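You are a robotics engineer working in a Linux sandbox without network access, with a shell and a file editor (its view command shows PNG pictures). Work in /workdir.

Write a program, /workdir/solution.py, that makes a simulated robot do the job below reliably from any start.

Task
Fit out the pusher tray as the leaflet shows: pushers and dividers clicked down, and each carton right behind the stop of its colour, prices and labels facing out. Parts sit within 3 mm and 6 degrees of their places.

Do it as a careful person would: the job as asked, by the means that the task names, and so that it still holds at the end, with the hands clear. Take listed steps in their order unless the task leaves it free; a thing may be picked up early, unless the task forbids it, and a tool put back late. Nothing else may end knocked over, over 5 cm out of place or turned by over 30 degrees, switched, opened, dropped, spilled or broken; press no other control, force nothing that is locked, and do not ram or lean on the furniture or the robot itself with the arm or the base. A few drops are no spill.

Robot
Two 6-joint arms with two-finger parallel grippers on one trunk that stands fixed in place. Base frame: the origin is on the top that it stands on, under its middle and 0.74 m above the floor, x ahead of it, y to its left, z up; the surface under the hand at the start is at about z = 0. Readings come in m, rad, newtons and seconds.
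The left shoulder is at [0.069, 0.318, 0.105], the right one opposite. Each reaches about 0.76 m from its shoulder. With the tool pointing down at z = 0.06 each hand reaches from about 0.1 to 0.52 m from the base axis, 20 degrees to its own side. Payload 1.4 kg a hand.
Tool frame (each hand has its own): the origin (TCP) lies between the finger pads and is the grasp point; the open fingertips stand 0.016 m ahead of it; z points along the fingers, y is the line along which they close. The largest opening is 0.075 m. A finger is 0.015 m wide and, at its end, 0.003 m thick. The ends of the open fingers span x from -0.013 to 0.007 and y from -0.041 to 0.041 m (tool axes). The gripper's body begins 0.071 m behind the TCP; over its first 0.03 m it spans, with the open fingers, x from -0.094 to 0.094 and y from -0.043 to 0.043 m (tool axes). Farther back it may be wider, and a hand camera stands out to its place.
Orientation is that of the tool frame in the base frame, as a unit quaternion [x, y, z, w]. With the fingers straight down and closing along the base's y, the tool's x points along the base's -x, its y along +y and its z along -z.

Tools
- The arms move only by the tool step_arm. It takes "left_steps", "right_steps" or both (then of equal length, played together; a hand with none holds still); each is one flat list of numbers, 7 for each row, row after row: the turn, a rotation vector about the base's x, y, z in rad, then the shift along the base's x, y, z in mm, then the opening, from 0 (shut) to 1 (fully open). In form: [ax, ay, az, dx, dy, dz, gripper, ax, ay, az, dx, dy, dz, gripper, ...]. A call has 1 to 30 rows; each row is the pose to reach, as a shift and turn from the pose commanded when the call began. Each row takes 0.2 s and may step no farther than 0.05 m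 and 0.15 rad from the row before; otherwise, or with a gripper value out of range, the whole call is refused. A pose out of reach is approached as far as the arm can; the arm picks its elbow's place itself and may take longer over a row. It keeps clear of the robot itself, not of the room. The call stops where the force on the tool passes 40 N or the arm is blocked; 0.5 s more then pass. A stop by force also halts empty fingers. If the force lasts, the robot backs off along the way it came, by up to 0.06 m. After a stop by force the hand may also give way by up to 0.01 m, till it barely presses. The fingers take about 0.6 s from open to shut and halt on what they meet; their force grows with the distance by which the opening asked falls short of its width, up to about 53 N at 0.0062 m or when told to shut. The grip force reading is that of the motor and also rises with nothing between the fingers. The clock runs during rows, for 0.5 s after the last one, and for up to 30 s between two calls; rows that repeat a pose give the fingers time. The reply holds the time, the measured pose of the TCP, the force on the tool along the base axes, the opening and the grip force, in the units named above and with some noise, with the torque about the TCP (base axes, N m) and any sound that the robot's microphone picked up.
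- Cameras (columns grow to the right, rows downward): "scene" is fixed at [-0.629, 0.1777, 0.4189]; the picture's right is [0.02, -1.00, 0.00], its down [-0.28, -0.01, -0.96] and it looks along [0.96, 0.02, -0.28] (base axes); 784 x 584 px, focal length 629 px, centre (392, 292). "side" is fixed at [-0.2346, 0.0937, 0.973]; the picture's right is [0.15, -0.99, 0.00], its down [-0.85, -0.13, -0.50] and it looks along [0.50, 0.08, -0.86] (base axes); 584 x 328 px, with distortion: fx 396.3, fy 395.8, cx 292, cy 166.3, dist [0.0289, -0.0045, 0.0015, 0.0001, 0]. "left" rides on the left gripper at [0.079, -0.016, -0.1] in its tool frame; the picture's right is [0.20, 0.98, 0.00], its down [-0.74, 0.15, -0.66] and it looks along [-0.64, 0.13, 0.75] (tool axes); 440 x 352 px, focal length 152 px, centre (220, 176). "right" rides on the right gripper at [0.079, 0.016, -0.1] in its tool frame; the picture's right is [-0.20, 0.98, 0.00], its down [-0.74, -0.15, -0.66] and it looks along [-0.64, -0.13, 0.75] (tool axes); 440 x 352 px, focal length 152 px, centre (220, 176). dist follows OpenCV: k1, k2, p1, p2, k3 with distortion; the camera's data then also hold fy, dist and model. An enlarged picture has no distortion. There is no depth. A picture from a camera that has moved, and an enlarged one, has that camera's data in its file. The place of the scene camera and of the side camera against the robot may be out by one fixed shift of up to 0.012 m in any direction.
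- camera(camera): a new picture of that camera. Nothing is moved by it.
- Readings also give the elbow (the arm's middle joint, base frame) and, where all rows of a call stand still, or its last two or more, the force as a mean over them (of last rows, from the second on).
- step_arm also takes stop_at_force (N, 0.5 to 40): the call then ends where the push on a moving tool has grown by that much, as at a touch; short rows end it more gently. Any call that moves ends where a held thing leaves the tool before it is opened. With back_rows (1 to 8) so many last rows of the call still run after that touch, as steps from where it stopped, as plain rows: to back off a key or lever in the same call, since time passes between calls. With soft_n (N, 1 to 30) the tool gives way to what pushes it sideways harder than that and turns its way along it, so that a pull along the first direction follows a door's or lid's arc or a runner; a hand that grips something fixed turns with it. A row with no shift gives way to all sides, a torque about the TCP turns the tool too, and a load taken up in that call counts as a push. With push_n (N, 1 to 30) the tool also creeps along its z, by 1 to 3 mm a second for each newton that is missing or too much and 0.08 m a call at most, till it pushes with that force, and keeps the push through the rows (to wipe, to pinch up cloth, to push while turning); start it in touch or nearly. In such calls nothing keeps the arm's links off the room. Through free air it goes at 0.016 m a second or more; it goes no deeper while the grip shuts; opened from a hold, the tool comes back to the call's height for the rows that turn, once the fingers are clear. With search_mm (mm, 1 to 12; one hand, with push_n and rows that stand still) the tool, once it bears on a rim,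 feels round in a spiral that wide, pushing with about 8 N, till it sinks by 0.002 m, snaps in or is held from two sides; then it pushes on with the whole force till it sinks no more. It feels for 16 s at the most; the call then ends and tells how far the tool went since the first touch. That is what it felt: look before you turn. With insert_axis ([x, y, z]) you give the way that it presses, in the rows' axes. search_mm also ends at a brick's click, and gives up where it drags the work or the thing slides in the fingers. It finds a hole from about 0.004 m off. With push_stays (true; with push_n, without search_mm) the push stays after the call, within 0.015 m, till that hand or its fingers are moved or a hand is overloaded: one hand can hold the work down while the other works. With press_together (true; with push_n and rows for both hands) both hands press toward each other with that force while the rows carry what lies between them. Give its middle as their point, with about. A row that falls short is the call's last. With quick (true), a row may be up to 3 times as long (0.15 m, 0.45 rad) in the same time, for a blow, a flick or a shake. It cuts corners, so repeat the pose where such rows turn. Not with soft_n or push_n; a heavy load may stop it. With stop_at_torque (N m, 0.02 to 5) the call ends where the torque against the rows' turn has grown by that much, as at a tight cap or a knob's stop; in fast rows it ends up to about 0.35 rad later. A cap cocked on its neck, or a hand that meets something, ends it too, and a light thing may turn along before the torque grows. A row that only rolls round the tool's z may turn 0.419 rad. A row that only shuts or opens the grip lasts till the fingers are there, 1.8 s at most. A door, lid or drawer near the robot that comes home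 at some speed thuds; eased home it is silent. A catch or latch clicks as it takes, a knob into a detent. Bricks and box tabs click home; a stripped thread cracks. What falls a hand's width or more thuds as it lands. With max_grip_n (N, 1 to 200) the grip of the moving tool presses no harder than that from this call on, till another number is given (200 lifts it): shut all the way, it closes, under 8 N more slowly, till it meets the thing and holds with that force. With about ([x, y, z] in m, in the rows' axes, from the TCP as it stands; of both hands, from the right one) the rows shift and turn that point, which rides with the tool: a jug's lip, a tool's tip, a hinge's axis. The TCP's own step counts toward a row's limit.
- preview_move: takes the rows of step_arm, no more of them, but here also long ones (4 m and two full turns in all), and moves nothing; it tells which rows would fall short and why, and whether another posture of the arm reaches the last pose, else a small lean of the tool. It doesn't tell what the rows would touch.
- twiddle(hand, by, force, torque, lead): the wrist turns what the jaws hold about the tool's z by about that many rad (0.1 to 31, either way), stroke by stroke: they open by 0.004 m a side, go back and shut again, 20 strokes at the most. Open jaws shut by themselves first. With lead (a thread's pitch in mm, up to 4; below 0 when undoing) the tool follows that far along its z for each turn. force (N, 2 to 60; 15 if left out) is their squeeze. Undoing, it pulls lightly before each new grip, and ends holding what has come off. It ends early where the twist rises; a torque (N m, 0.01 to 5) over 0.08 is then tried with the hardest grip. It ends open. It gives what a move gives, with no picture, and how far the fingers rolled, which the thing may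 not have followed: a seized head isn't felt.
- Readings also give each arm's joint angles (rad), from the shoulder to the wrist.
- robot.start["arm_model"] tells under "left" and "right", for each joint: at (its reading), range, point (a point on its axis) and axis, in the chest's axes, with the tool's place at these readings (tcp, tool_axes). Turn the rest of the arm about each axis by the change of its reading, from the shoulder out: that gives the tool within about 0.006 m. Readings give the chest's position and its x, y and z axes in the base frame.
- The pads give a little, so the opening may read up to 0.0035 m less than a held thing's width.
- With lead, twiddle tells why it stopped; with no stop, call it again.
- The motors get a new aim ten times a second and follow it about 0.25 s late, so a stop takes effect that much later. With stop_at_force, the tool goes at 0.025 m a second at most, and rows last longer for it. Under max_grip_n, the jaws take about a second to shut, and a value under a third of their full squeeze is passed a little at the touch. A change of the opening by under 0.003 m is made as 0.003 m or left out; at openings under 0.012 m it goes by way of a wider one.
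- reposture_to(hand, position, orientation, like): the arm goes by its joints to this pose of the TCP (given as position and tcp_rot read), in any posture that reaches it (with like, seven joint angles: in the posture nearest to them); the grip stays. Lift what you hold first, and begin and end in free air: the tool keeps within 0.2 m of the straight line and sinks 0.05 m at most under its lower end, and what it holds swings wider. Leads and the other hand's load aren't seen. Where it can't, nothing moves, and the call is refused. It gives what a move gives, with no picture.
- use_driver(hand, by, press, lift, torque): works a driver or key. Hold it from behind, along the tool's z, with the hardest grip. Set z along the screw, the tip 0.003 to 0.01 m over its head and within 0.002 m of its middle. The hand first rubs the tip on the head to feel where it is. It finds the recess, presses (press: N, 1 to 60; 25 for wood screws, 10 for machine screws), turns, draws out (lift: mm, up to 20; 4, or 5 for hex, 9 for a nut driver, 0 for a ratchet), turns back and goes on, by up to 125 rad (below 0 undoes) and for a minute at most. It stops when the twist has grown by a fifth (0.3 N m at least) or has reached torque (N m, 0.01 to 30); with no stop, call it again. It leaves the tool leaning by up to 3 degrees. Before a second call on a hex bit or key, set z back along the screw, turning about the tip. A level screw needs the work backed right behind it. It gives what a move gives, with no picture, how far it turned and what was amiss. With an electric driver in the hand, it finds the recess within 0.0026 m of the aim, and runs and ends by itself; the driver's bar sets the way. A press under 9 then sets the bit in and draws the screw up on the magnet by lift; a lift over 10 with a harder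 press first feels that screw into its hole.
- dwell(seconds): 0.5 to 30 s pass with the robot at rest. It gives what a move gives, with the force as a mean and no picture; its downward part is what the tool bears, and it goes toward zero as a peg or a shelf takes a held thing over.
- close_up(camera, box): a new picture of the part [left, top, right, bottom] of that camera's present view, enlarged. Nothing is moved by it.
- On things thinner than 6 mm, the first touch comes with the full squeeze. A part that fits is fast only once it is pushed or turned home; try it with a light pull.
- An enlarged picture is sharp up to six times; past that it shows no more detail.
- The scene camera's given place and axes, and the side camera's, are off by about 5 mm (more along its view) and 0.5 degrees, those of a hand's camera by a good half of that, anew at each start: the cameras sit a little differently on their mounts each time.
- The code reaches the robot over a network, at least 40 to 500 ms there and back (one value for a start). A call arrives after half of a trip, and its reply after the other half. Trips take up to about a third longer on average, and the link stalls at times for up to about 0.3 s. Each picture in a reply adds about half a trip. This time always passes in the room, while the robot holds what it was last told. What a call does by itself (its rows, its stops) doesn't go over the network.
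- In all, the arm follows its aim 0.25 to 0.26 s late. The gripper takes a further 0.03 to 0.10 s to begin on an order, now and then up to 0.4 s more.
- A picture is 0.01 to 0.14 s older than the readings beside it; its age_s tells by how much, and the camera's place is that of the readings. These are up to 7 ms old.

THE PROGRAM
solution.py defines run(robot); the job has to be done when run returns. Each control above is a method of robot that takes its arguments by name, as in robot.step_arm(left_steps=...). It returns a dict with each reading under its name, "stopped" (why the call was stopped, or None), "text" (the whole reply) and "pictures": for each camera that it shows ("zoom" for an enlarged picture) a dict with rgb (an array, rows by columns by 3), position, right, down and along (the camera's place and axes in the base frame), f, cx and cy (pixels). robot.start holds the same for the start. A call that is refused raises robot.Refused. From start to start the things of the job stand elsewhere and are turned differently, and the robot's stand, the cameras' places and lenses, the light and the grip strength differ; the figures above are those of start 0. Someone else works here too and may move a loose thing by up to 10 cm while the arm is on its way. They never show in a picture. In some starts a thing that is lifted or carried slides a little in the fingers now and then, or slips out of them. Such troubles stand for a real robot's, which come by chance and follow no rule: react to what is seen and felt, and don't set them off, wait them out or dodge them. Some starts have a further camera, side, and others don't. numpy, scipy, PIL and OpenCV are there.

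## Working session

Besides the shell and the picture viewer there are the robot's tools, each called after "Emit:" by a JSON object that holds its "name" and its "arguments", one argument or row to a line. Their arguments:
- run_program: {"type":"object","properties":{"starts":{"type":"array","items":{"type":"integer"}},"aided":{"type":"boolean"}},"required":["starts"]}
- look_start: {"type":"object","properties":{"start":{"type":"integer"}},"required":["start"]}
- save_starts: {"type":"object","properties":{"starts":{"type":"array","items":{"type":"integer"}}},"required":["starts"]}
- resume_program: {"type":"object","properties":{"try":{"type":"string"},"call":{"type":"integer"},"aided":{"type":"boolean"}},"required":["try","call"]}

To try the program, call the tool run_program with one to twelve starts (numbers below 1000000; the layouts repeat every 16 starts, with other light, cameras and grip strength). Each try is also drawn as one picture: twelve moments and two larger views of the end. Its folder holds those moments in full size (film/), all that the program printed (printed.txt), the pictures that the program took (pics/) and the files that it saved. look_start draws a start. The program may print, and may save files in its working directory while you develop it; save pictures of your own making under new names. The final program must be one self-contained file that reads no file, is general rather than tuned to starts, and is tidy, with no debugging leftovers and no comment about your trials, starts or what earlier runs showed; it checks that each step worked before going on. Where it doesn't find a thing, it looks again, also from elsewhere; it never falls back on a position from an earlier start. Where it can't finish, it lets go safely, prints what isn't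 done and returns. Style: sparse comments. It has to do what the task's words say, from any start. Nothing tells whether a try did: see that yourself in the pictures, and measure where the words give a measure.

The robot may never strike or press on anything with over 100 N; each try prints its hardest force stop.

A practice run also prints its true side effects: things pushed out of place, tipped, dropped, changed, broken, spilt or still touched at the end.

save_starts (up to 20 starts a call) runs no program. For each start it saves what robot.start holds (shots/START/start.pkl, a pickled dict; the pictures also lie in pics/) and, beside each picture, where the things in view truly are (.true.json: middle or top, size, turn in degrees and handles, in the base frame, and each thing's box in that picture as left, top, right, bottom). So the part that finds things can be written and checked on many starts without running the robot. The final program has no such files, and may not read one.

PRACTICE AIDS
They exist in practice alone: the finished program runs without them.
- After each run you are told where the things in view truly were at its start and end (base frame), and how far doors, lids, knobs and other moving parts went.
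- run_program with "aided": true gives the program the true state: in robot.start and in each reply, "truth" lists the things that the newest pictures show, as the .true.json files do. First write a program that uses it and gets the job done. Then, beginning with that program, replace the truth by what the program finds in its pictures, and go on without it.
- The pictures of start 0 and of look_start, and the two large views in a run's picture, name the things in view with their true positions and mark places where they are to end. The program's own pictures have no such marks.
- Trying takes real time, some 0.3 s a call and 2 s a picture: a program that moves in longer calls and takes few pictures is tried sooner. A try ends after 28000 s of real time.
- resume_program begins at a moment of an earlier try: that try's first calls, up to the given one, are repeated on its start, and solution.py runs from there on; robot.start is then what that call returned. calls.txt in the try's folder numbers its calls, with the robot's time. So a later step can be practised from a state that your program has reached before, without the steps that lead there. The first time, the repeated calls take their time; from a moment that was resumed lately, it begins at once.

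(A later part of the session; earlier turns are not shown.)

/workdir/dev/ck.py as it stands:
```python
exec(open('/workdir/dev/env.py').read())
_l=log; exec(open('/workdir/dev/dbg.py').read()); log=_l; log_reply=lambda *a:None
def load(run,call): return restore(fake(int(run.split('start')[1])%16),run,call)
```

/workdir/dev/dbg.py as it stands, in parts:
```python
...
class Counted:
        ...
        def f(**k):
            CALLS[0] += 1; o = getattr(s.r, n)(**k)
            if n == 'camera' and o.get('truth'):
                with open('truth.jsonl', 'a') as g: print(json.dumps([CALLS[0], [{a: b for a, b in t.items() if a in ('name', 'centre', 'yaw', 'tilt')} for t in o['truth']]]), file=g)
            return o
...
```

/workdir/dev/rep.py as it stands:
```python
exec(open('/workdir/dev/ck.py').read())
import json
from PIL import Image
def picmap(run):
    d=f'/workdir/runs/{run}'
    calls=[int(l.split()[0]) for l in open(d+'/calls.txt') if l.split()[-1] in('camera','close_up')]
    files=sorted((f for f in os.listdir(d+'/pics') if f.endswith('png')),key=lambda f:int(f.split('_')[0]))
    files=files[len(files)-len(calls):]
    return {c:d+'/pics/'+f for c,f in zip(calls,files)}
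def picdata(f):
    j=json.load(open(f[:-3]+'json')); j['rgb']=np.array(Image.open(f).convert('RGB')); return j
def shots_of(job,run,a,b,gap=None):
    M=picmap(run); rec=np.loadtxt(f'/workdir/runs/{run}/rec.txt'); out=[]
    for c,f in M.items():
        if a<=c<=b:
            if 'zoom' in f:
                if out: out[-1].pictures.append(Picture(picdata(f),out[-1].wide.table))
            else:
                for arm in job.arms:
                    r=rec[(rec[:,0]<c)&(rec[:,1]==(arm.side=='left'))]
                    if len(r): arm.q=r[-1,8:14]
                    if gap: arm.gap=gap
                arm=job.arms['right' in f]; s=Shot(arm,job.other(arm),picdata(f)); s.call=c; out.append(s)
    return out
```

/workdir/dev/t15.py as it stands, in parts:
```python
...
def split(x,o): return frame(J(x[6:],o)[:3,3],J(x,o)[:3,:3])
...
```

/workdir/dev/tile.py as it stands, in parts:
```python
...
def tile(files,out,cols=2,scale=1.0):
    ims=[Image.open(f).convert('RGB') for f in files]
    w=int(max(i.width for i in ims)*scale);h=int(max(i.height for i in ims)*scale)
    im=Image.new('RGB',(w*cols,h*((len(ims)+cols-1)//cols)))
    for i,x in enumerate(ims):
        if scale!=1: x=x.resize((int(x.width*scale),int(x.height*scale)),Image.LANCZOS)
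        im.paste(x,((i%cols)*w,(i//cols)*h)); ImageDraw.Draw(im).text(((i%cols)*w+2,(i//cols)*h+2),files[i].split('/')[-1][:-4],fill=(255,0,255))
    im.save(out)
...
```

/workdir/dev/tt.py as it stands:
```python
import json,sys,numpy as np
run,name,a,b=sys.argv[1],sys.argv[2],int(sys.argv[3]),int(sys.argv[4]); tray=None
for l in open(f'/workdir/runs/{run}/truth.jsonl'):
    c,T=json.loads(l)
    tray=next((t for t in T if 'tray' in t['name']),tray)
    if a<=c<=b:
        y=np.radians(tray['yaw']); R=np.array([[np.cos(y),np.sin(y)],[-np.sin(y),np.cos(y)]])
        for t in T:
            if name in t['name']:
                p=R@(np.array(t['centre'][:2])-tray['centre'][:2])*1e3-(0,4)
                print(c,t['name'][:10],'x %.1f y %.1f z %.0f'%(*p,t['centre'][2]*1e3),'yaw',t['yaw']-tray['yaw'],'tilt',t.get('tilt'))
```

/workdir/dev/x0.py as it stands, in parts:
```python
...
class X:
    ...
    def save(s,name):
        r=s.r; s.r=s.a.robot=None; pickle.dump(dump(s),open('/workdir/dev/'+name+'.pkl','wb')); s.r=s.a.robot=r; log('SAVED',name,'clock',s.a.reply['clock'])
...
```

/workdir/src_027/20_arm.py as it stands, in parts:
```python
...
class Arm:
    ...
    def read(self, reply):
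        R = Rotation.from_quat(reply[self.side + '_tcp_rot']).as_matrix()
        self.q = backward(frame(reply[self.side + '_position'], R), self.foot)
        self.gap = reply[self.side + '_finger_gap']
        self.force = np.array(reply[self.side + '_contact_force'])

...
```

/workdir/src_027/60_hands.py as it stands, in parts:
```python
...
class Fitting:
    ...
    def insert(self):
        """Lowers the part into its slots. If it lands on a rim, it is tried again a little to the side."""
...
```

View /workdir/runs/027_start51/film.png

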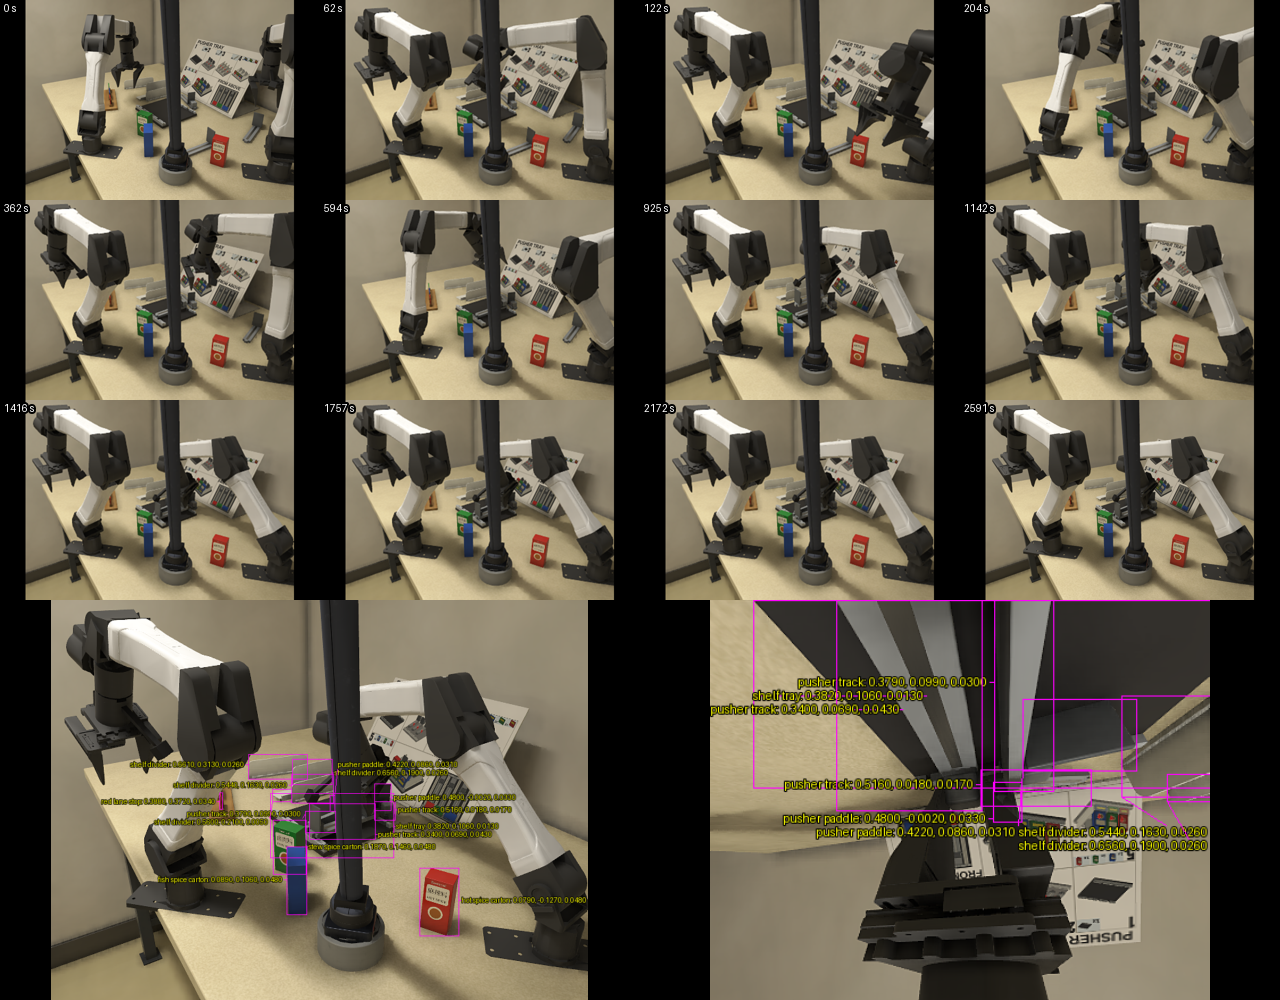

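```bash
cd /workdir; F='tray \(left\|right\)\|settle\|creep\|bear\| CK'; grep -v "$F" runs/027_start49/log.txt | awk '{c=substr($2,2)+0} c>315 && c<435' | cut -c1-170; echo; grep -v "tray \(left\|right\)\|bear\| CK" runs/027_start54/log.txt | awk '{c=substr($2,2)+0} c>335 && c<452' | cut -c1-170
```

```text
 808 c316 STEP divider [489.2 565.2   0. ] 1.0 l[0,27,42 w3 t15] 0
 813 c320    confirm divider 0.78 138 [ 1.   1.9 -0.3 -0.1 -0.4  0.2]
 813 c320    review divider 0.37 51 4.0
 813 c320    review divider 0.73 100 1.7
 813 c320    review divider 0.75 111 2.4
 824 c324    shut gap 2.2 [-1.  -0.1 -0.6]
 833 c328    grip 0.73 93 [ 0.9 -0.6  0.7  0.   0.6  0.1] gap 2.2
 833 c328 DROP divider [495.  569.5 143.4]
 835 c329 TROUBLE dropped on purpose
 850 c342    review divider 0.76 188 1.1
 850 c342    review divider 0.13 243 11.3
 850 c342    review divider 0.75 224 0.4
 861 c342 find 0 divider ('0.46', 473, array([511.1, 623.2,   7.7]), array([ 1. ,  0. , -0.1]))
 861 c342 find 0 divider False
 866 c342 find 1 divider ('0.73', 442, array([491.4, 564.4,   7.4]), array([ 1. , -0. ,  0.2]))
 873 c342 find 1 divider ('0.66', 276, array([505.8, 673.7,  -1.7]), array([0.9, 0. , 0.3]))
 874 c342 refine divider [-2.1  0.5  0.3  0.2  2.2  0.3] 9
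 874 c342 refine divider [ 0.   0.1  0.9  0.   0.4 -0.2] 9
 874 c342 STEP divider [410.  445.4   0. ] 1.0 l[0,-27,42 w3 t15] 0
 888 c346    confirm divider 0.77 142 [-1.2 -0.5  1.1  0.2  0.4  0.1]
 888 c346    review stop holder 0.00 0 0.0
 888 c346    review divider 0.53 104 3.4
 888 c346    review divider 0.80 110 1.3
 900 c351    shut gap 1.9 [ 0.1 -0.3 -0.3]
 909 c355    grip 0.84 90 [ 1.7  0.1 -1.3  0.3  0.8  0.2] gap 1.9
 909 c355 STEP divider held 0.2 l[-0,-29,40 w3 t14] 0
 915 c360    grip 0.74 141 [ 0.4  0.   1.  -0.1 -0.1 -0. ] gap 1.9
 925 c364    grip 0.81 132 [ 0.1  0.   0.1 -0.1 -0.1 -0.1] gap 1.9
 952 c371    grip 0.85 126 [-0.1  0.1  0.1  0.1  0.  -0.2] gap 1.9
 957 c372    lower -0.001 [-0.6  0.2  2.3] [-0.1  0.1  0. ] [ 0.9 -0.1  3.9] set()
 978 c381 STEP divider [425.2 509.5   0. ] 1.0 l[0,-27,42 w3 t15] 0
 982 c385    confirm divider 0.77 142 [-2.5 -1.3  0.9  0.3  0.5  0.1]
 983 c385    review divider 0.58 103 4.6
 983 c385    review divider 0.45 66 2.6
 993 c388    shut gap 2.2 [-2.  -1.3 -0.1]
1003 c392    grip 0.77 87 [ 0.5 -0.1 -0.6  0.1  0.1 -0. ] gap 2.2
1003 c392 STEP divider held 0.3 l[0,-28,43 w3 t15] 0
1011 c397    grip 0.81 145 [ 0.3 -0.2  1.1 -0.   0.1  0.1] gap 2.2
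1021 c401    grip 0.83 135 [-0.2  0.2  0.6  0.  -0.  -0. ] gap 2.2
1046 c407    grip 0.85 129 [ 0.2  0.3 -0.1  0.  -0.1 -0.2] gap 2.2
1053 c408    lower -0.001 [-0.2 -0.2  2.2] [-0.1 -0.2  0.2] [-1.  -0.4  2.9] set()
1080 c417 TROUBLE no way was found to fit the next part
1113 c433 find 0 divider ('0.59', 416, array([504.6, 674. ,  -3. ]), array([0.9, 0. , 0.3]))
1118 c433 find 0 divider ('0.36', 461, array([488.9, 562.7,  11.7]), array([0.2, 0. , 1. ]))
1120 c433 find 1 divider ('0.80', 520, array([491.2, 564.7,   5.3]), array([ 1. , -0. ,  0.2]))
1120 c433 refine divider [ 1.   0.3  1.2  0.8 -1.8 -0.2] 9
1121 c433 refine divider [-0.1  0.3 -0.   0.2 -0.5 -0.3] 9
1121 c433 TROUBLE no way was found to fit the next part

 784 c336    creep [-3.9  0.4 -2.2] [ 0.5  0.1 -0.2] lag [-3.9  0.4 -2.2] [-2.7  0.1 -0.9]
 785 c337    creep [ 2.7 -0.9  7.8] [-0.6 -0.8  0.4] lag [ 0.4 -0.7  6.5] [2.2 1.1 0.7]
 787 c338    creep [ 2.4 -0.2  3.1] [-0.3 -0.5  0.2] lag [ 1.8 -0.5  6.4] [-2.7  0.  -0.3]
 788 c339    shut gap 2.1 [-1.1 -0.1  0.6]
 797 c343    grip 0.65 112 [-0.8  0.5 -0.3  0.  -0.1 -0. ] gap 2.1
 797 c343 DROP divider [563.7 205.8 138.2]
 799 c344 TROUBLE dropped on purpose
 810 c357    review stop holder 0.47 191 3.2
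 810 c357    review divider 0.55 194 4.6
 811 c357    review divider 0.63 136 3.0
 815 c357 find 0 divider ('0.62', 304, array([616.7, 239. ,   2.6]), array([ 1. , -0. ,  0.2]))
 815 c357 refine divider [ 0.2  0.2  0.5  0.  -0.3 -0. ] 9
 815 c357 STEP divider [622.3 248.4   0. ] 2.3 l[0,4,41 w3 t30] 12
 822 c361    confirm divider 0.67 112 [ 3.2  3.3  0.7 -0.2 -0.2 -1.3]
 822 c361    review divider 0.50 54 3.7
 822 c361    review divider 0.67 102 5.5
 822 c361    review divider 0.82 122 4.2
 826 c362    settle 0 [ 2.  -1.6  2.4  0.5  0.5 -0. ] 1.7
 829 c363    creep [-2.4 -1.4 -7.1] [0.5 0.5 0.1] lag [-2.4 -1.4 -7.1] [-3.1  0.2 -2.1]
 830 c364    creep [ 0.1 -0.8 -2. ] [0.1 0.  0.1] lag [-1.2 -1.6 -6.3] [ 2.4 -0.2 -0.8]
 832 c365    shut gap 2.1 [ 4.2 -0.3  1. ]
 840 c369    grip 0.73 121 [ 3.5 -0.  -0.3  0.1  0.3 -0.1] gap 2.1
 840 c369 DROP divider [636.9 253.6 129.2]
 841 c370 TROUBLE dropped on purpose
 853 c383    review divider 0.74 178 3.7
 853 c383    review divider 0.66 237 7.6
 853 c383    review divider 0.17 256 10.8
 863 c383 find 0 divider ('0.30', 337, array([631.3, 257.4,  11.3]), array([-0.2,  0.1,  1. ]))
 863 c383 find 0 divider False
 889 c390 find 1 divider ('0.38', 340, array([644.2, 257.5,   4.5]), array([-0.3, -0. ,  1. ]))
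 889 c390 find 1 divider False
 897 c390 find 2 divider ('0.59', 624, array([642.3, 253.7,   1.3]), array([0.9, 0. , 0.4]))
 906 c390 find 2 divider ('0.59', 317, array([671.3, 333.7,   4. ]), array([ 1., -0., -0.]))
 906 c390 refine divider [-2.9  1.7  0.7  0.4  0.1 -0.8] 9
 906 c390 refine divider [-0.5 -0.3 -0.5 -0.   0.2 -0. ] 9
 909 c390 STEP divider [616.9 239.6   2.9] 12.6 l[8,8,26 w52 t90]air r[0,-25,42 w3 t0] 0
 926 c394    confirm divider 0.65 151 [-6.6 -5.5 -2.8  1.  -0.4 -0.2]
 926 c394    review divider 0.20 21 3.9
 926 c394    review divider 0.35 43 5.8
 926 c394    review divider 0.11 15 0.8
 930 c395    settle 0 [-0.7 -0.3  0.6 -0.  -0.3 -0.2] 1.0
 934 c396    creep [ 0.1 -1.1  5.4] [-0.4 -0.7  0.2] lag [ 0.1 -1.1  5.4] [-0.6 -0.2 -0.4]
 935 c397    creep [ 1.8 -0.3  8.2] [-0.3 -0.6  0.2] lag [ 1.9 -1.  11.4] [-1.3 -0.5  0.2]
 937 c398    creep [-1.6 -0.7 -0.4] [ 0.2 -0.1  0. ] lag [-0.2 -1.5  7.6] [-1.9 -0.7  0.2]
 939 c399    shut gap 51.3 [-1.9  0.4 -0.1]
 950 c404    grip 0.24 186 [ 1.4  0.3 -3.  -0.2  0.7 -0.2] gap 51.3
 952 c404 STEP divider held 9.7 l[15,8,27 w52 t90]air r[0,-58,42 w3 t15] 0
 962 c406    settle 0 [ 1.5  2.4  0.6 -1.   0.4  0.2] 3.1
 964 c408    grip 0.27 147 [ 2.  -0.  -1.2 -0.1  1.5  0.8] gap 51.3
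 970 c411    offered 0.53 127 [-5.9 -3.4  0.2 -0.2 -0.1 -0.7]
 975 c412    settle 0 [ 0.2 -1.5  1.2  0.2  0.3  0.2] 0.9
 981 c413    creep [-0.7 -1.3 -2. ] [ 0.6 -0.1  0.2] lag [-0.7 -1.3 -2. ] [-0.3  0.  -1. ]
 983 c414    creep [-0.2 -0.6 -0.9] [ 0.1 -0.1  0. ] lag [-0.6 -1.3 -2.1] [-0.2 -0.5 -0.3]
 985 c415    shut gap 13.1 [ 1.3  0.6 -0.3]
 994 c418 TROUBLE the right hand did not get hold of the divider
 998 c419 STEP divider held 10.0 l[15,8,27 w52 t90]air r[0,-60,42 w3 t0] 0
1012 c422    settle 0 [-2.6  0.6 -0.2 -0.1 -0.2 -0.3] 2.8
1014 c424    grip 0.23 180 [ 0.8 -2.1  0.7 -0.3 -1.8  0.4] gap 51.3
1020 c427    offered 0.52 104 [-1.5  2.9 10.1 -0.6 -4.2 -3. ]
1031 c429    settle 1 [-0.3  0.3 -0.2 -0.2 -0.1 -0.1] 0.2
1037 c430    creep [ 1.7  0.7 -5.7] [ 1.   0.3 -0.1] lag [ 1.7  0.7 -5.7] [0.7 0.5 0.4]
1039 c431    creep [-1.5 -1.5  0.6] [-0.2  0.1  0. ] lag [-0.4 -1.  -2.8] [ 0.1  0.2 -1. ]
1041 c432    creep [ 0.4 -1.6 -1.1] [ 0.3 -0.2 -0.1] lag [ 0.6 -2.  -4.2] [ 0.4 -0.2 -0.8]
1043 c433    shut gap 13.8 [1.  0.1 0.4]
1052 c436 TROUBLE the right hand did not get hold of the divider
1056 c437 STEP divider held 9.9 l[15,8,27 w52 t90]air r[0,60,42 w3 t0] 0
1070 c440    settle 0 [-0.2  0.8  2.1 -0.5  0.2  0.2] 2.1
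1073 c442    grip 0.26 184 [-0.5 -1.4 -0.5 -0.2 -1.3 -0.2] gap 51.3
1088 c446    offered 0.38 148 [-4.2  8.  -8.3  0.  -1.7 -3.2]
1096 c447    settle 0 [-1.2  1.7  0.5 -0.7 -0.2  0.1] 1.4
1103 c448    creep [ -2.5 -12.4   4.4] [-0.7 -0.   0.2] lag [ -2.5 -12.4   4.4] [-2.6 -6.   1.6]
1109 c449 TROUBLE something is in the way of the right hand
1114 c450 STEP divider held 10.5 l[15,8,27 w52 t90]air r[0,-27,42 w3 t15]table r[0,0,42 w3 t0] 0
```

```bash
cd /workdir; cat dev/tile.py; python3 - <<'E'
from PIL import Image
a=Image.open('/workdir/runs/027_start49/film.png'); b=Image.open('/workdir/runs/027_start54/film.png')
im=Image.new('RGB',(1280,800)); im.paste(a.crop((0,600,1280,1000)),(0,0)); im.paste(b.crop((0,600,1280,1000)),(0,400)); im.save('/tmp/a.png')
E
ls runs/027_start54/fits | tail -22 | head -12; ls runs/027_start49/pics | tail -8
```

```text
import sys,glob
from PIL import Image, ImageDraw
def tile(files,out,cols=2,scale=1.0):
    ims=[Image.open(f).convert('RGB') for f in files]
    w=int(max(i.width for i in ims)*scale);h=int(max(i.height for i in ims)*scale)
    im=Image.new('RGB',(w*cols,h*((len(ims)+cols-1)//cols)))
    for i,x in enumerate(ims):
        if scale!=1: x=x.resize((int(x.width*scale),int(x.height*scale)),Image.LANCZOS)
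        im.paste(x,((i%cols)*w,(i//cols)*h)); ImageDraw.Draw(im).text(((i%cols)*w+2,(i//cols)*h+2),files[i].split('/')[-1][:-4],fill=(255,0,255))
    im.save(out)
if __name__=='__main__':
    tile(sys.argv[4:],sys.argv[1],int(sys.argv[2]),float(sys.argv[3]))
0334_confirm29.jpg
0343_grip30.jpg
0361_confirm31.jpg
0369_grip32.jpg
0394_confirm33.jpg
0404_grip34.jpg
0408_grip35.jpg
0411_offered36.jpg
0424_grip37.jpg
0427_offered38.jpg
0442_grip39.jpg
0446_offered40.jpg
513_zoom.json
513_zoom.png
516_left.json
516_left.png
517_zoom.json
517_zoom.png
518_zoom.json
518_zoom.png
```

```bash
cd /workdir; python3 dev/tile.py /tmp/b.png 1 1 runs/027_start54/fits/0394_confirm33.jpg runs/027_start54/fits/0404_grip34.jpg runs/027_start54/fits/0411_offered36.jpg
```

```text
(no output)
```

View /tmp/a.png

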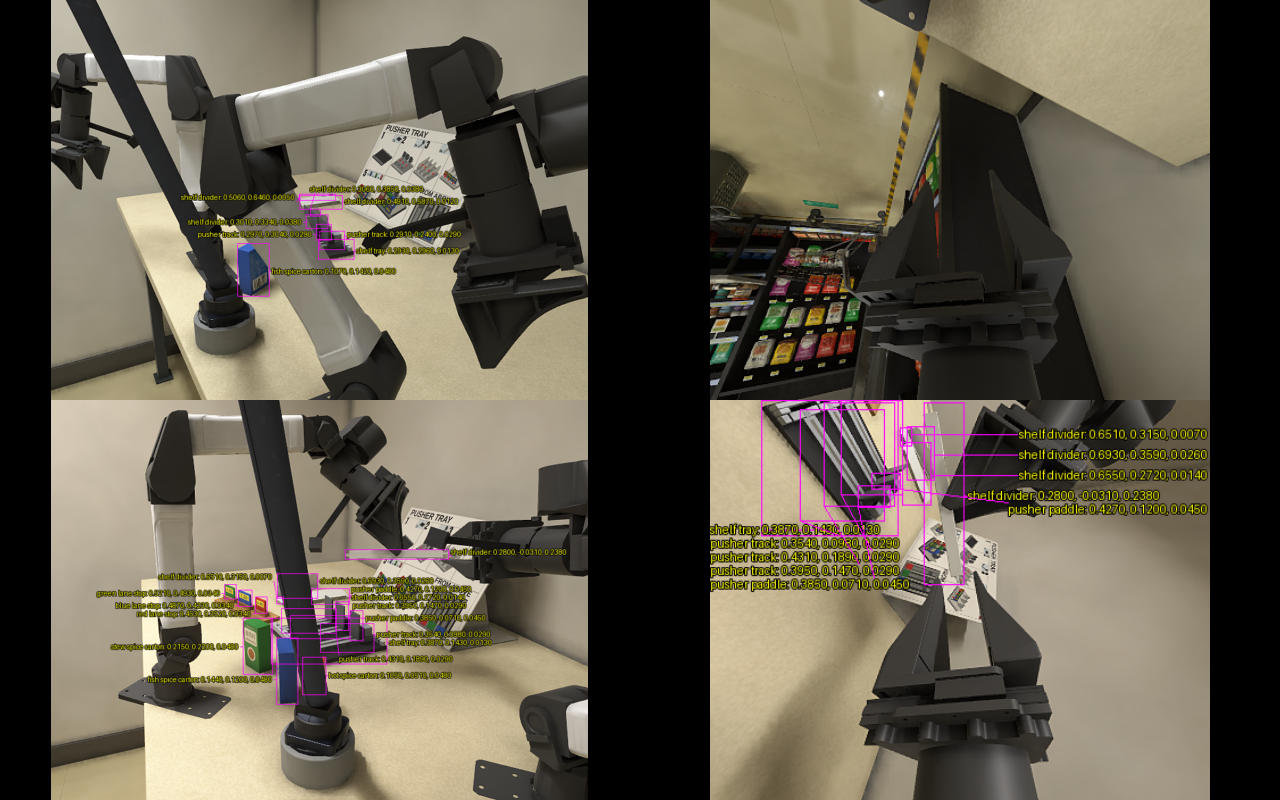

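View /tmp/b.png

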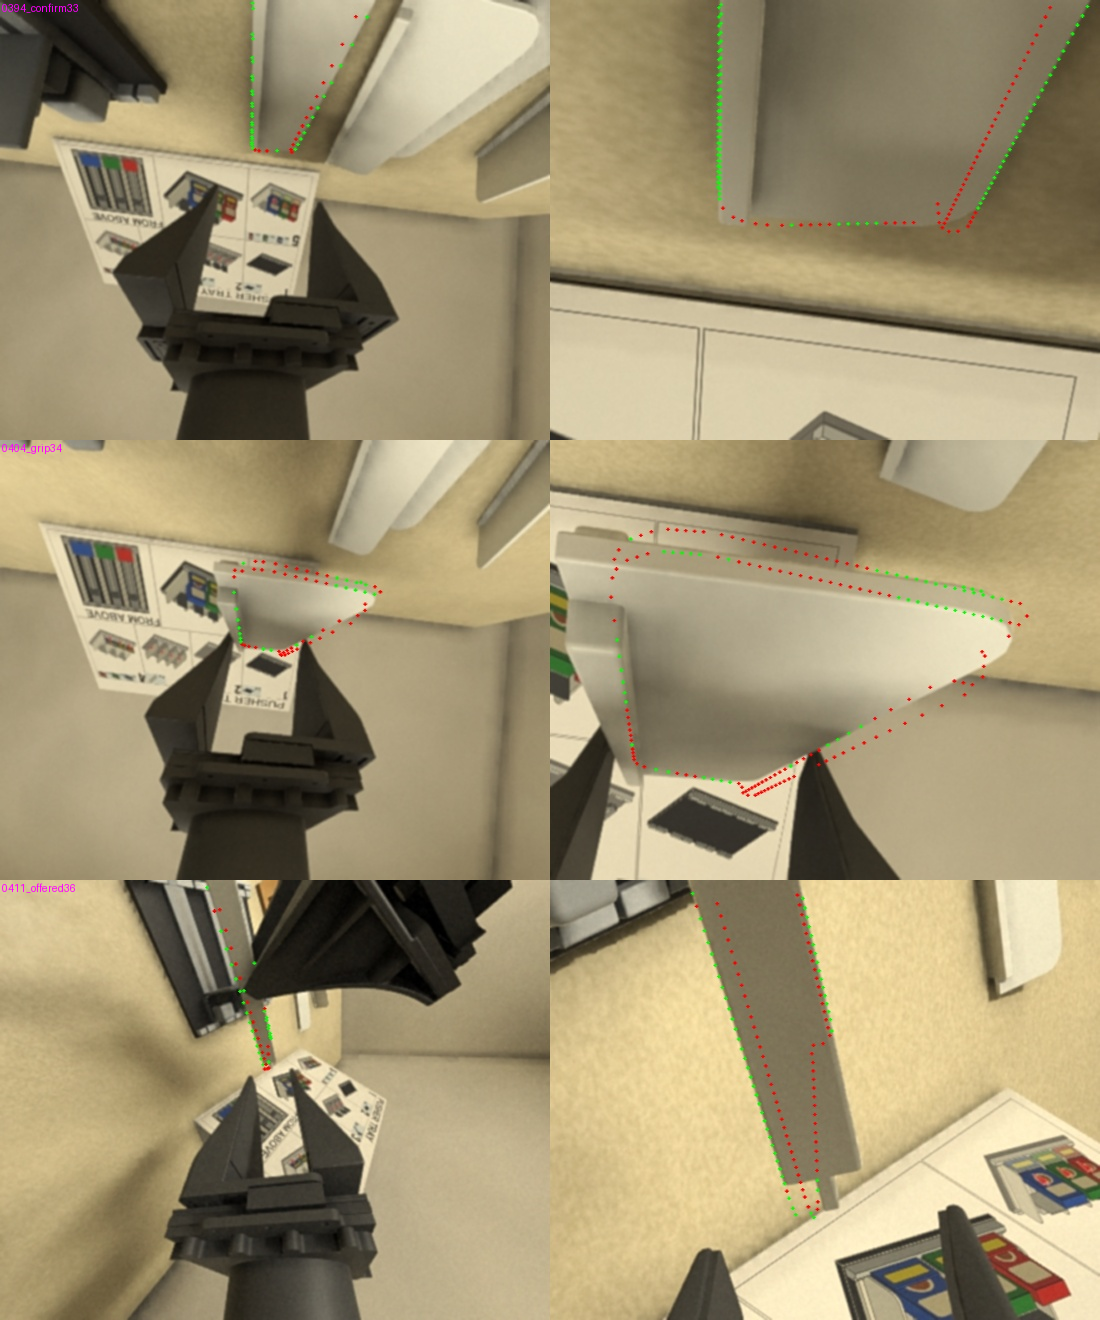

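```bash
cd /workdir; for d in runs/02[0-7]_*; do [ -f $d/log.txt ] || continue; awk -v d=$d '/STEP/{s=$4" "$5} /reply/ && /left the tool|slip|thud/{ $1=""; print d, s, substr($0,1,150)} END{print d, "end", $2}' $d/log.txt; done | cut -c6-200 | grep -v "^02[0-2].*end"
```

```text
023_start32 end c884
023_start33 end c765
023_start34 end c705
023_start36 end c959
024_start33 end c0
026_start37 pusher [359.6  c235 reply left [-0.1 1. -0.3] stopped in row 9 (left hand): the held thing left the tool; the commanded pose is now the measured one
026_start37 end c2251
026_start41 pusher [  c280 reply right [-0.2 0.3 -0.5] stopped in row 12 (right hand): the held thing left the tool; the commanded pose is now the measured one
026_start41 end c1098
026_start47 end c538
026_start48 pusher [  c337 reply left [-0.1 -0.6 0.4] stopped in row 12 (left hand): the held thing left the tool; the commanded pose is now the measured one
026_start48 end c886
026_start52 end c813
027_start49 end c466
027_start50 end c1367
027_start51 end c902
027_start53 red carton  c1445 reply right [0.6 0.2 0.3] stopped in row 7 (right hand): the held thing left the tool; the commanded pose is now the measured one
027_start53 pusher [360.  c1844 reply left [ 1.8 -0.1 -1.3] stopped in row 14 (left hand): the held thing left the tool; the commanded pose is now the measured one
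027_start53 end c2257
027_start54 end c531
027_start55 end c1470
027_start56 end c977
027_start58 end c369
027_start63 pusher [362.7  c237 reply left [-0.3 -0.2 -1.5] stopped in row 5 (left hand): the held thing left the tool; the commanded pose is now the measured one
027_start63 end c870
```

```bash
cd /workdir; grep -v "bear\| CK" runs/027_start56/log.txt | awk '{c=substr($2,2)+0} (c>790 && c<846)' | cut -c1-170;  grep -v "tray \(left\|right\)\| CK" runs/027_start55/log.txt | awk '{c=substr($2,2)+0} (c>620 && c<945)' | grep -v "settle\|creep\|review\|grip " | cut -c1-170; python3 dev/tt.py 027_start55 'green lane' 600 900 | uniq -f3 | cut -c1-100
```

```text
1842 c795    confirm red carton 0.77 94 [-0.2 -0.3  1.3 -0.8 -0.6 -1.2]
1845 c796    settle 0 [ 0.9  0.5  0.5 -0.3  0.2  0.2] 1.1
1849 c797    creep [-0.   0.9  0.4] [-0.2  0.2  0.3] lag [-0.   0.9  0.4] [-0.3 -0.8  0.2]
1852 c798    shut gap 29.4 [ 0.3 -1.1 -0.2]
1862 c802    grip 0.75 91 [ 1.4 -0.4  0.8 -0.5  0.7 -0. ] gap 29.4
1862 c802 STEP red carton held 0.5 l[-1,-0,56 w30 t1] 0
1878 c807    tray left 0.64 458 [ 0.   0.5 -0.1 -0.1 -0.1  0.1]
1880 c809    tray right 0.72 222 [-1.6  3.9  1.1  0.1  0.2 -0.2]
1880 c809    grip 0.69 107 [-1.1  0.5  0.1 -0.1 -0.4 -0.2] gap 29.4
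1880 c809    facing True 0.0
1892 c811    settle 1 [ 0.1  0.6 -0.4 -0.3 -0.1 -0.2] 1.0
1893 c813    tray left 0.61 448 [-0.3  0.8 -0.1 -0.   0.1  0.2]
1894 c815    tray right 0.70 229 [-1.2  3.9  1.2  0.   0.1 -0.2]
1894 c815    grip 0.63 98 [ 0.6 -0.9  1.3  0.3  0.5 -0.1] gap 29.4
1894 c815    facing True 0.0
1901 c816    settle 0 [-0.6 -0.   0.5 -0.1  0.  -0.1] 0.7
1906 c819    tray left 0.60 450 [-0.3  0.   0.   0.   0.   0.2]
1908 c821    tray right 0.72 234 [-1.1  4.4  1.   0.1  0.1 -0.3]
1908 c821    grip 0.61 78 [-0.2  0.4 -0.1 -0.  -0.2  0.2] gap 29.4
1908 c821    facing True 0.0
1919 c822    creep [14.5  2.9 15.7] [-3.7  0.8  0.3] lag [14.5  2.9 15.7] [ 1.5  1.6 13.8]
1919 c822 TROUBLE something is in the way of the left hand
1926 c824 STEP red carton held 3.0 l[-1,-0,54 w30 t1] 0
1943 c830    tray left 0.65 447 [ 0.9  0.7 -0.3 -0.1  0.  -0. ]
1945 c832    tray right 0.73 223 [-1.7  3.5  1.3  0.   0.2 -0.2]
1945 c832    grip 0.70 117 [ 0.6  0.2 -1.4 -0.   0.8 -0.2] gap 29.4
1945 c832    facing True 0.0
1951 c833    settle 0 [-1.4  0.1  1.2  0.2 -0.1  0.3] 1.7
1952 c835    tray left 0.63 457 [ 0.6  0.9 -0.2  0.1  0.   0. ]
1954 c837    tray right 0.72 238 [-1.4  3.7  1.4  0.   0.1 -0.3]
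1954 c837    grip 0.64 99 [-1.  -0.4  2.   0.3  0.8  0. ] gap 29.4
1954 c837    facing True 0.0
1965 c839    settle 1 [ 0.9  0.4 -1.3 -0.4 -0.1  0. ] 1.2
1970 c842    tray left 0.61 442 [-0.   0.5 -0.1 -0.1  0.1  0.1]
1971 c844    tray right 0.74 229 [-1.   4.4  1.5  0.1  0.1 -0.4]
1971 c844    grip 0.62 96 [ 0.3 -0.2 -1.1  0.1 -0.6  0.3] gap 29.4
1971 c844    facing True 0.0
1983 c845    creep [15.8  3.2 16.5] [-4.6  1.3  0.3] lag [15.8  3.2 16.5] [ 2.5  1.6 12.4]
1983 c845 TROUBLE something is in the way of the left hand
1439 c622    offered 0.74 69 [ 1.9  2.6  1.  -0.2 -0.  -1.4]
1463 c628    shut gap 3.0 [ 0.4  0.1 -0.2]
1480 c634 STEP red stop held 0.7 r[3,0,42 w4 t30] 0
1503 c641    facing True 3.5
1518 c646    facing True 2.5
1531 c648    lower 0.006 [-0.3 -0.1  1.9] [-0.4  0.1  0.2] [ 0.6  1.1 -0.9] set()
1533 c649    bear 9.0 [-0.1 -1.2 -3.9] [ 0.   0.1  0.5 -0.3  0.3  0. ] [0.4 0.8 7.3] set()
1535 c650    bear 13.5 [-0.6 -2.  -5.4] [ 0.1  0.2  0.6 -0.2  0.4 -0.1] [ 1.5  3.3 13.1] set()
1546 c659    seated? red stop 0.57 0.57 100 [ 0.6  0.1 -0.1  0.1  0.1  0.8]
1547 c660 STEP green carton [160.4  13.8   0. ] 0.3 l[-0,0,56 w30 t0] 0
1555 c666    confirm green carton 0.56 91 [-0.6 -0.   2.3 -0.1 -0.1  1. ]
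1565 c670    shut gap 29.0 [-0.2  0.7  0.1]
1574 c674 STEP green carton held 0.0 l[-4,0,58 w30 t0] 0
1596 c686    facing True 5.4
1630 c699    snug [0.  2.5 2. ] [-0.1  2.3  2.7 -0.   0.1  0.2] [-0.1  0.2  0.1]
1637 c704    snug [ 0.  -1.6  1.3] [ 2.1  0.8 -0.   0.7 -0.3 -0. ] [-0.8 -0.6 -0.9]
1644 c709    facing True 2.4
1644 c709    snug [-1.  -4.2  2.2] [ 2.2  0.9  0.2  0.8 -0.4  0. ] [-0.3 -0.8 -1.2]
1652 c714    snug [-2.1 -6.9  2.9] [ 1.8  0.9  2.1  1.3 -0.4  0.2] [ 1.3 -1.6 -2.2]
1666 c722    seated? green carton 0.40 0.40 106 [-1.4 -0.6 -0.7 -0.   0.  -0. ]
1667 c723 STEP blue carton [ 228.  -147.3    0. ] 2.5 l[-4,0,55 w30 t30] 0
1675 c728    confirm blue carton 0.83 117 [-1.9 -0.9  3.7 -0.6  0.4  0.6]
1687 c733    shut gap 28.7 [ 0.2 -0.4 -0.4]
1698 c737 STEP blue carton held 3.5 l[-7,-1,52 w30 t32] 0
1716 c744    facing True 5.8
1733 c750    facing True 5.2
1747 c756    facing True 6.4
1779 c764    snug [0.  2.5 2. ] [-0.7  1.8  2.2  0.1  0.1  0. ] [-0.5  0.7 -0.6]
1785 c769    snug [ 0.3 -1.1  1.6] [ 0.8 -2.2  4.1 -0.3 -0.1  0.1] [ 0.3  0.1 -0.6]
1796 c777    seated? blue carton 0.63 0.63 107 [-0.5 -0.4  0.  -0.2 -0.2  0.2]
1800 c778 STEP red carton [ 239.5 -256.6   -0. ] 3.1 r[-0,0,56 w30 t0]table l[-2,0,85 w30 t15] 0
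1812 c783    confirm red carton 0.83 92 [ 0.1  0.5 -0.6 -0.1 -0.3 -0.5]
1823 c787    shut gap 29.0 [ 0.3 -0.1  0.3]
1834 c791 STEP red carton held 3.1 r[3,-0,57 w30 t0]table l[-2,0,85 w30 t15] 0
1864 c803 STEP red carton [107.9 112.8   0. ] 0.1 l[-2,0,85 w30 t15] 0
1871 c807    confirm red carton 0.92 108 [ 1.8 -0.9 -0.6 -0.1 -0.7 -0.1]
1883 c811    shut gap 28.7 [0.5 0.1 0. ]
1891 c815 STEP red carton held 0.0 l[-3,0,81 w30 t15] 0
1905 c822    facing True 7.8
1914 c827    facing True 8.6
1920 c832    facing True 8.2
1936 c838    facing True 3.4
1939 c839    snug [0.  2.5 2. ] [-0.4  0.6  0.6 -0.1  0.2 -0.1] [-0.4  0.  -1.9]
1944 c844    facing True 2.8
1944 c844    snug [0.2 0.1 2.5] [-0.   1.   2.6  0.5  0.1 -0.2] [-0.1  0.7 -1.3]
1949 c849    facing True 3.2
1949 c849    snug [ 0.2 -2.7  1.9] [-0.   0.9  3.5  0.9  0.1 -0.1] [-0.8  0.  -0.7]
1956 c854    facing True 2.4
1956 c854    snug [ 0.2 -5.4  0.7] [ 0.2  0.  -0.1  0.9  0.2 -0.2] [0.6 0.6 0.1]
1966 c862    seated? red carton 0.67 0.67 125 [ 0.4 -1.   0.4 -0.   0.   0.3]
1976 c869    seated? red carton 0.52 0.52 72 [ 0.2 -1.  -0.1 -0.1  0.1  0. ]
1977 c869    seated? green carton 0.55 0.55 190 [-1.4  0.6 -0.4  0.1  0.   0.4]
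1977 c869    seated? blue carton 0.67 0.67 102 [-0.2 -0.4 -0.4  0.   0.1  0.2]
1977 c869    seated? red stop 0.56 0.56 54 [ 0.3 -3.1  0.   0.2 -0.1  0.1]
1977 c869    seated? green stop 0.23 0.23 53 [ 0.7  0.4  0.1 -0.   0.1 -0.2]
1977 c869 TROUBLE the green stop does not sit right
1993 c882 find 0 green stop ('0.46', 71, array([255. , 109.9,  70.7]), array([ 0.4,  0.1, -0.9]))
2005 c888 find 1 green stop ('0.37', 146, array([254.9, 103.7,  69.9]), array([ 0.6,  0.1, -0.8]))
2017 c894 find 2 green stop ('0.08', 42, array([256.5, 108.4,  22.7]), array([ 0.6, -0. ,  0.8]))
2031 c900 find 3 green stop ('0.29', 127, array([257.7, 102.9,  70. ]), array([ 0.7,  0.1, -0.7]))
2086 c944 find 0 green stop ('0.52', 73, array([259.3, 118.4,  26.2]), array([-0. , -0.4,  0.9]))
2090 c944 find 1 green stop ('0.55', 92, array([253.1, 123.4,  83.9]), array([-0. ,  0.6, -0.8]))
2091 c944 refine green stop [ 0.4  0.  -0.2  0.3 -0.9  2. ] 4.9
2091 c944 TROUBLE no way was found to fit the next part
605 green lane x -7.5 y -90.5 z 34 yaw 0.0 tilt 0
638 green lane x -9.5 y -89.6 z 37 yaw 0.0 tilt 8
643 green lane x -7.5 y -90.5 z 44 yaw 0.0 tilt 70
695 green lane x -7.5 y -90.5 z 44 yaw -4.0 tilt 70
701 green lane x -7.4 y -91.5 z 44 yaw -10.0 tilt 70
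```

```bash
cd /workdir; awk '{c=substr($2,2)+0} (c>585 && c<650)' runs/027_start55/log.txt | cut -c1-170; python3 - <<'E'
exec(open('/workdir/dev/rep.py').read())
sys.path.insert(0,'dev'); from tile import tile
M=picmap('027_start55'); print([(c,f.split('/')[-1]) for c,f in M.items() if 595<c<650])
tile([f for c,f in M.items() if 600<c<647 and not 607<c<636],'/tmp/a.png',4)
E
```

```text
1347 c587    tray right 0.81 401 [-0.7  0.6  0.7 -0.5  0.6 -0.2]
1348 c587    grip 0.42 102 [-0.7  0.4  0.9  0.1  0.2  0. ] gap 3.0
1355 c588    settle 0 [ 0.1  0.1 -0.2 -0.1 -0.2  0. ] 0.2
1361 c589    lower 0.006 [0.2 0.3 3.6] [ 0.  -0.1 -0.1] [ 0.7 -0.3 -1.5] set()
1363 c590    bear 9.0 [ 0.4  2.3 -3.3] [ 0.1  0.6 -0.1  0.2 -0.8  0.2] [ 0.8 -2.6  1.4] set()
1365 c591    bear 13.5 [-0.2  2.6 -4.9] [-0.1  0.7  0.1  0.  -1.1  0.1] [0.9 0.  8.6] set()
1378 c598    tray left 0.72 722 [ 0.3  0.3  0.1 -0.7 -0.2 -0.1]
1381 c600    tray right 0.81 431 [-0.6  0.8  0.8 -0.5  0.5 -0.2]
1381 c600    seated? green stop 0.65 0.65 100 [-0.2 -0.7  0.4 -0.2  0.2 -0.3]
1382 c601 CK
1385 c601 STEP red stop [285.1 311.8   2. ] 10.6 l[0,-14,26 w44 t75]air r[4,0,41 w4 t30] 0
1395 c606    confirm red stop 0.92 123 [ 0.6 -0.4  0.2 -0.4 -0.6 -0.2]
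1395 c606    review stop holder 0.47 105 4.9
1398 c607    settle 0 [-0.3  0.9 -0.6  0.   0.3  0.1] 0.9
1402 c608    creep [-2.7 -0.8 -2.2] [-0.5  0.8  0.2] lag [-2.7 -0.8 -2.2] [-0.1  0.   0. ]
1403 c609    creep [-2.  -0.2 -0.8] [-0.2  0.3  0. ] lag [-3.6 -0.7 -2.1] [-0.1 -0.3 -0.6]
1406 c610    shut gap 42.9 [-0.7 -0.6  0.2]
1416 c614    grip 0.90 138 [ 0.3 -0.3  0.1  0.1  0.3 -0.3] gap 42.9
1416 c614 CK
1417 c614 STEP red stop held 8.4 l[-0,-14,26 w44 t75]air r[4,0,41 w4 t30] 0
1430 c616    settle 0 [-2.2  2.5  1.8 -0.4 -0.3 -0.5] 2.9
1431 c618    grip 0.84 141 [ 0.1  0.7  0.2  0.  -0.2  0. ] gap 42.9
1439 c622    offered 0.74 69 [ 1.9  2.6  1.  -0.2 -0.  -1.4]
1451 c624    settle 1 [-3.6  1.1  1.6 -0.3 -0.3  0.4] 1.9
1457 c625    creep [ 1.7 -0.3  3.1] [ 0.1 -0.1 -0.3] lag [ 1.7 -0.3  3.1] [0.7 0.1 0.6]
1459 c626    creep [-0.1 -0.2 -3.2] [-0.3  0.2 -0.5] lag [ 0.9 -0.3 -1.3] [-0.5 -0.4 -0.9]
1461 c627    creep [0.5 0.3 2. ] [-0.1 -0.2 -0. ] lag [1.4 0.1 2. ] [ 1.   0.7 -0.8]
1463 c628    shut gap 3.0 [ 0.4  0.1 -0.2]
1474 c633    grip 0.82 80 [-1.2 -0.4 -0.3 -0.2 -0.2 -0.1] gap 3.0
1480 c634 CK
1480 c634 STEP red stop held 0.7 r[3,0,42 w4 t30] 0
1500 c639    tray right 0.78 397 [-1.2 -0.8  0.7 -0.6  0.7  0.2]
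1503 c641    tray left 0.68 393 [-8.   1.  -3.1 -0.5  0.7  0.7]
1503 c641    grip 0.67 124 [-0.   0.1  0.6  0.1 -0.1  0.2] gap 3.0
1503 c641    facing True 3.5
1514 c642    settle 0 [ 1.3  0.6  0.4 -0.4  0.4  0.4] 1.7
1515 c644    tray right 0.71 354 [-0.5  0.4  0.7 -0.5  0.6  0.1]
1518 c646    tray left 0.66 374 [-8.   1.4 -3.2 -0.6  0.7  0.7]
1518 c646    grip 0.69 106 [-0.2  0.2 -0.4  0.1 -0.4 -0. ] gap 3.0
1518 c646    facing True 2.5
1527 c647    settle 0 [ 0.5 -0.5  1.7 -0.4  0.3  0.3] 1.0
1531 c648    lower 0.006 [-0.3 -0.1  1.9] [-0.4  0.1  0.2] [ 0.6  1.1 -0.9] set()
1533 c649    bear 9.0 [-0.1 -1.2 -3.9] [ 0.   0.1  0.5 -0.3  0.3  0. ] [0.4 0.8 7.3] set()
[(597, '653_left.png'), (598, '654_zoom.png'), (599, '655_right.png'), (600, '656_zoom.png'), (605, '662_left.png'), (606, '663_zoom.png'), (613, '670_left.png'), (614, '671_zoom.png'), (617, '674_left.png'), (618, '675_zoom.png'), (621, '678_right.png'), (622, '679_zoom.png'), (632, '690_right.png'), (633, '691_zoom.png'), (638, '696_right.png'), (639, '697_zoom.png'), (640, '698_left.png'), (641, '699_zoom.png'), (643, '701_right.png'), (644, '702_zoom.png'), (645, '703_left.png'), (646, '704_zoom.png')]
```

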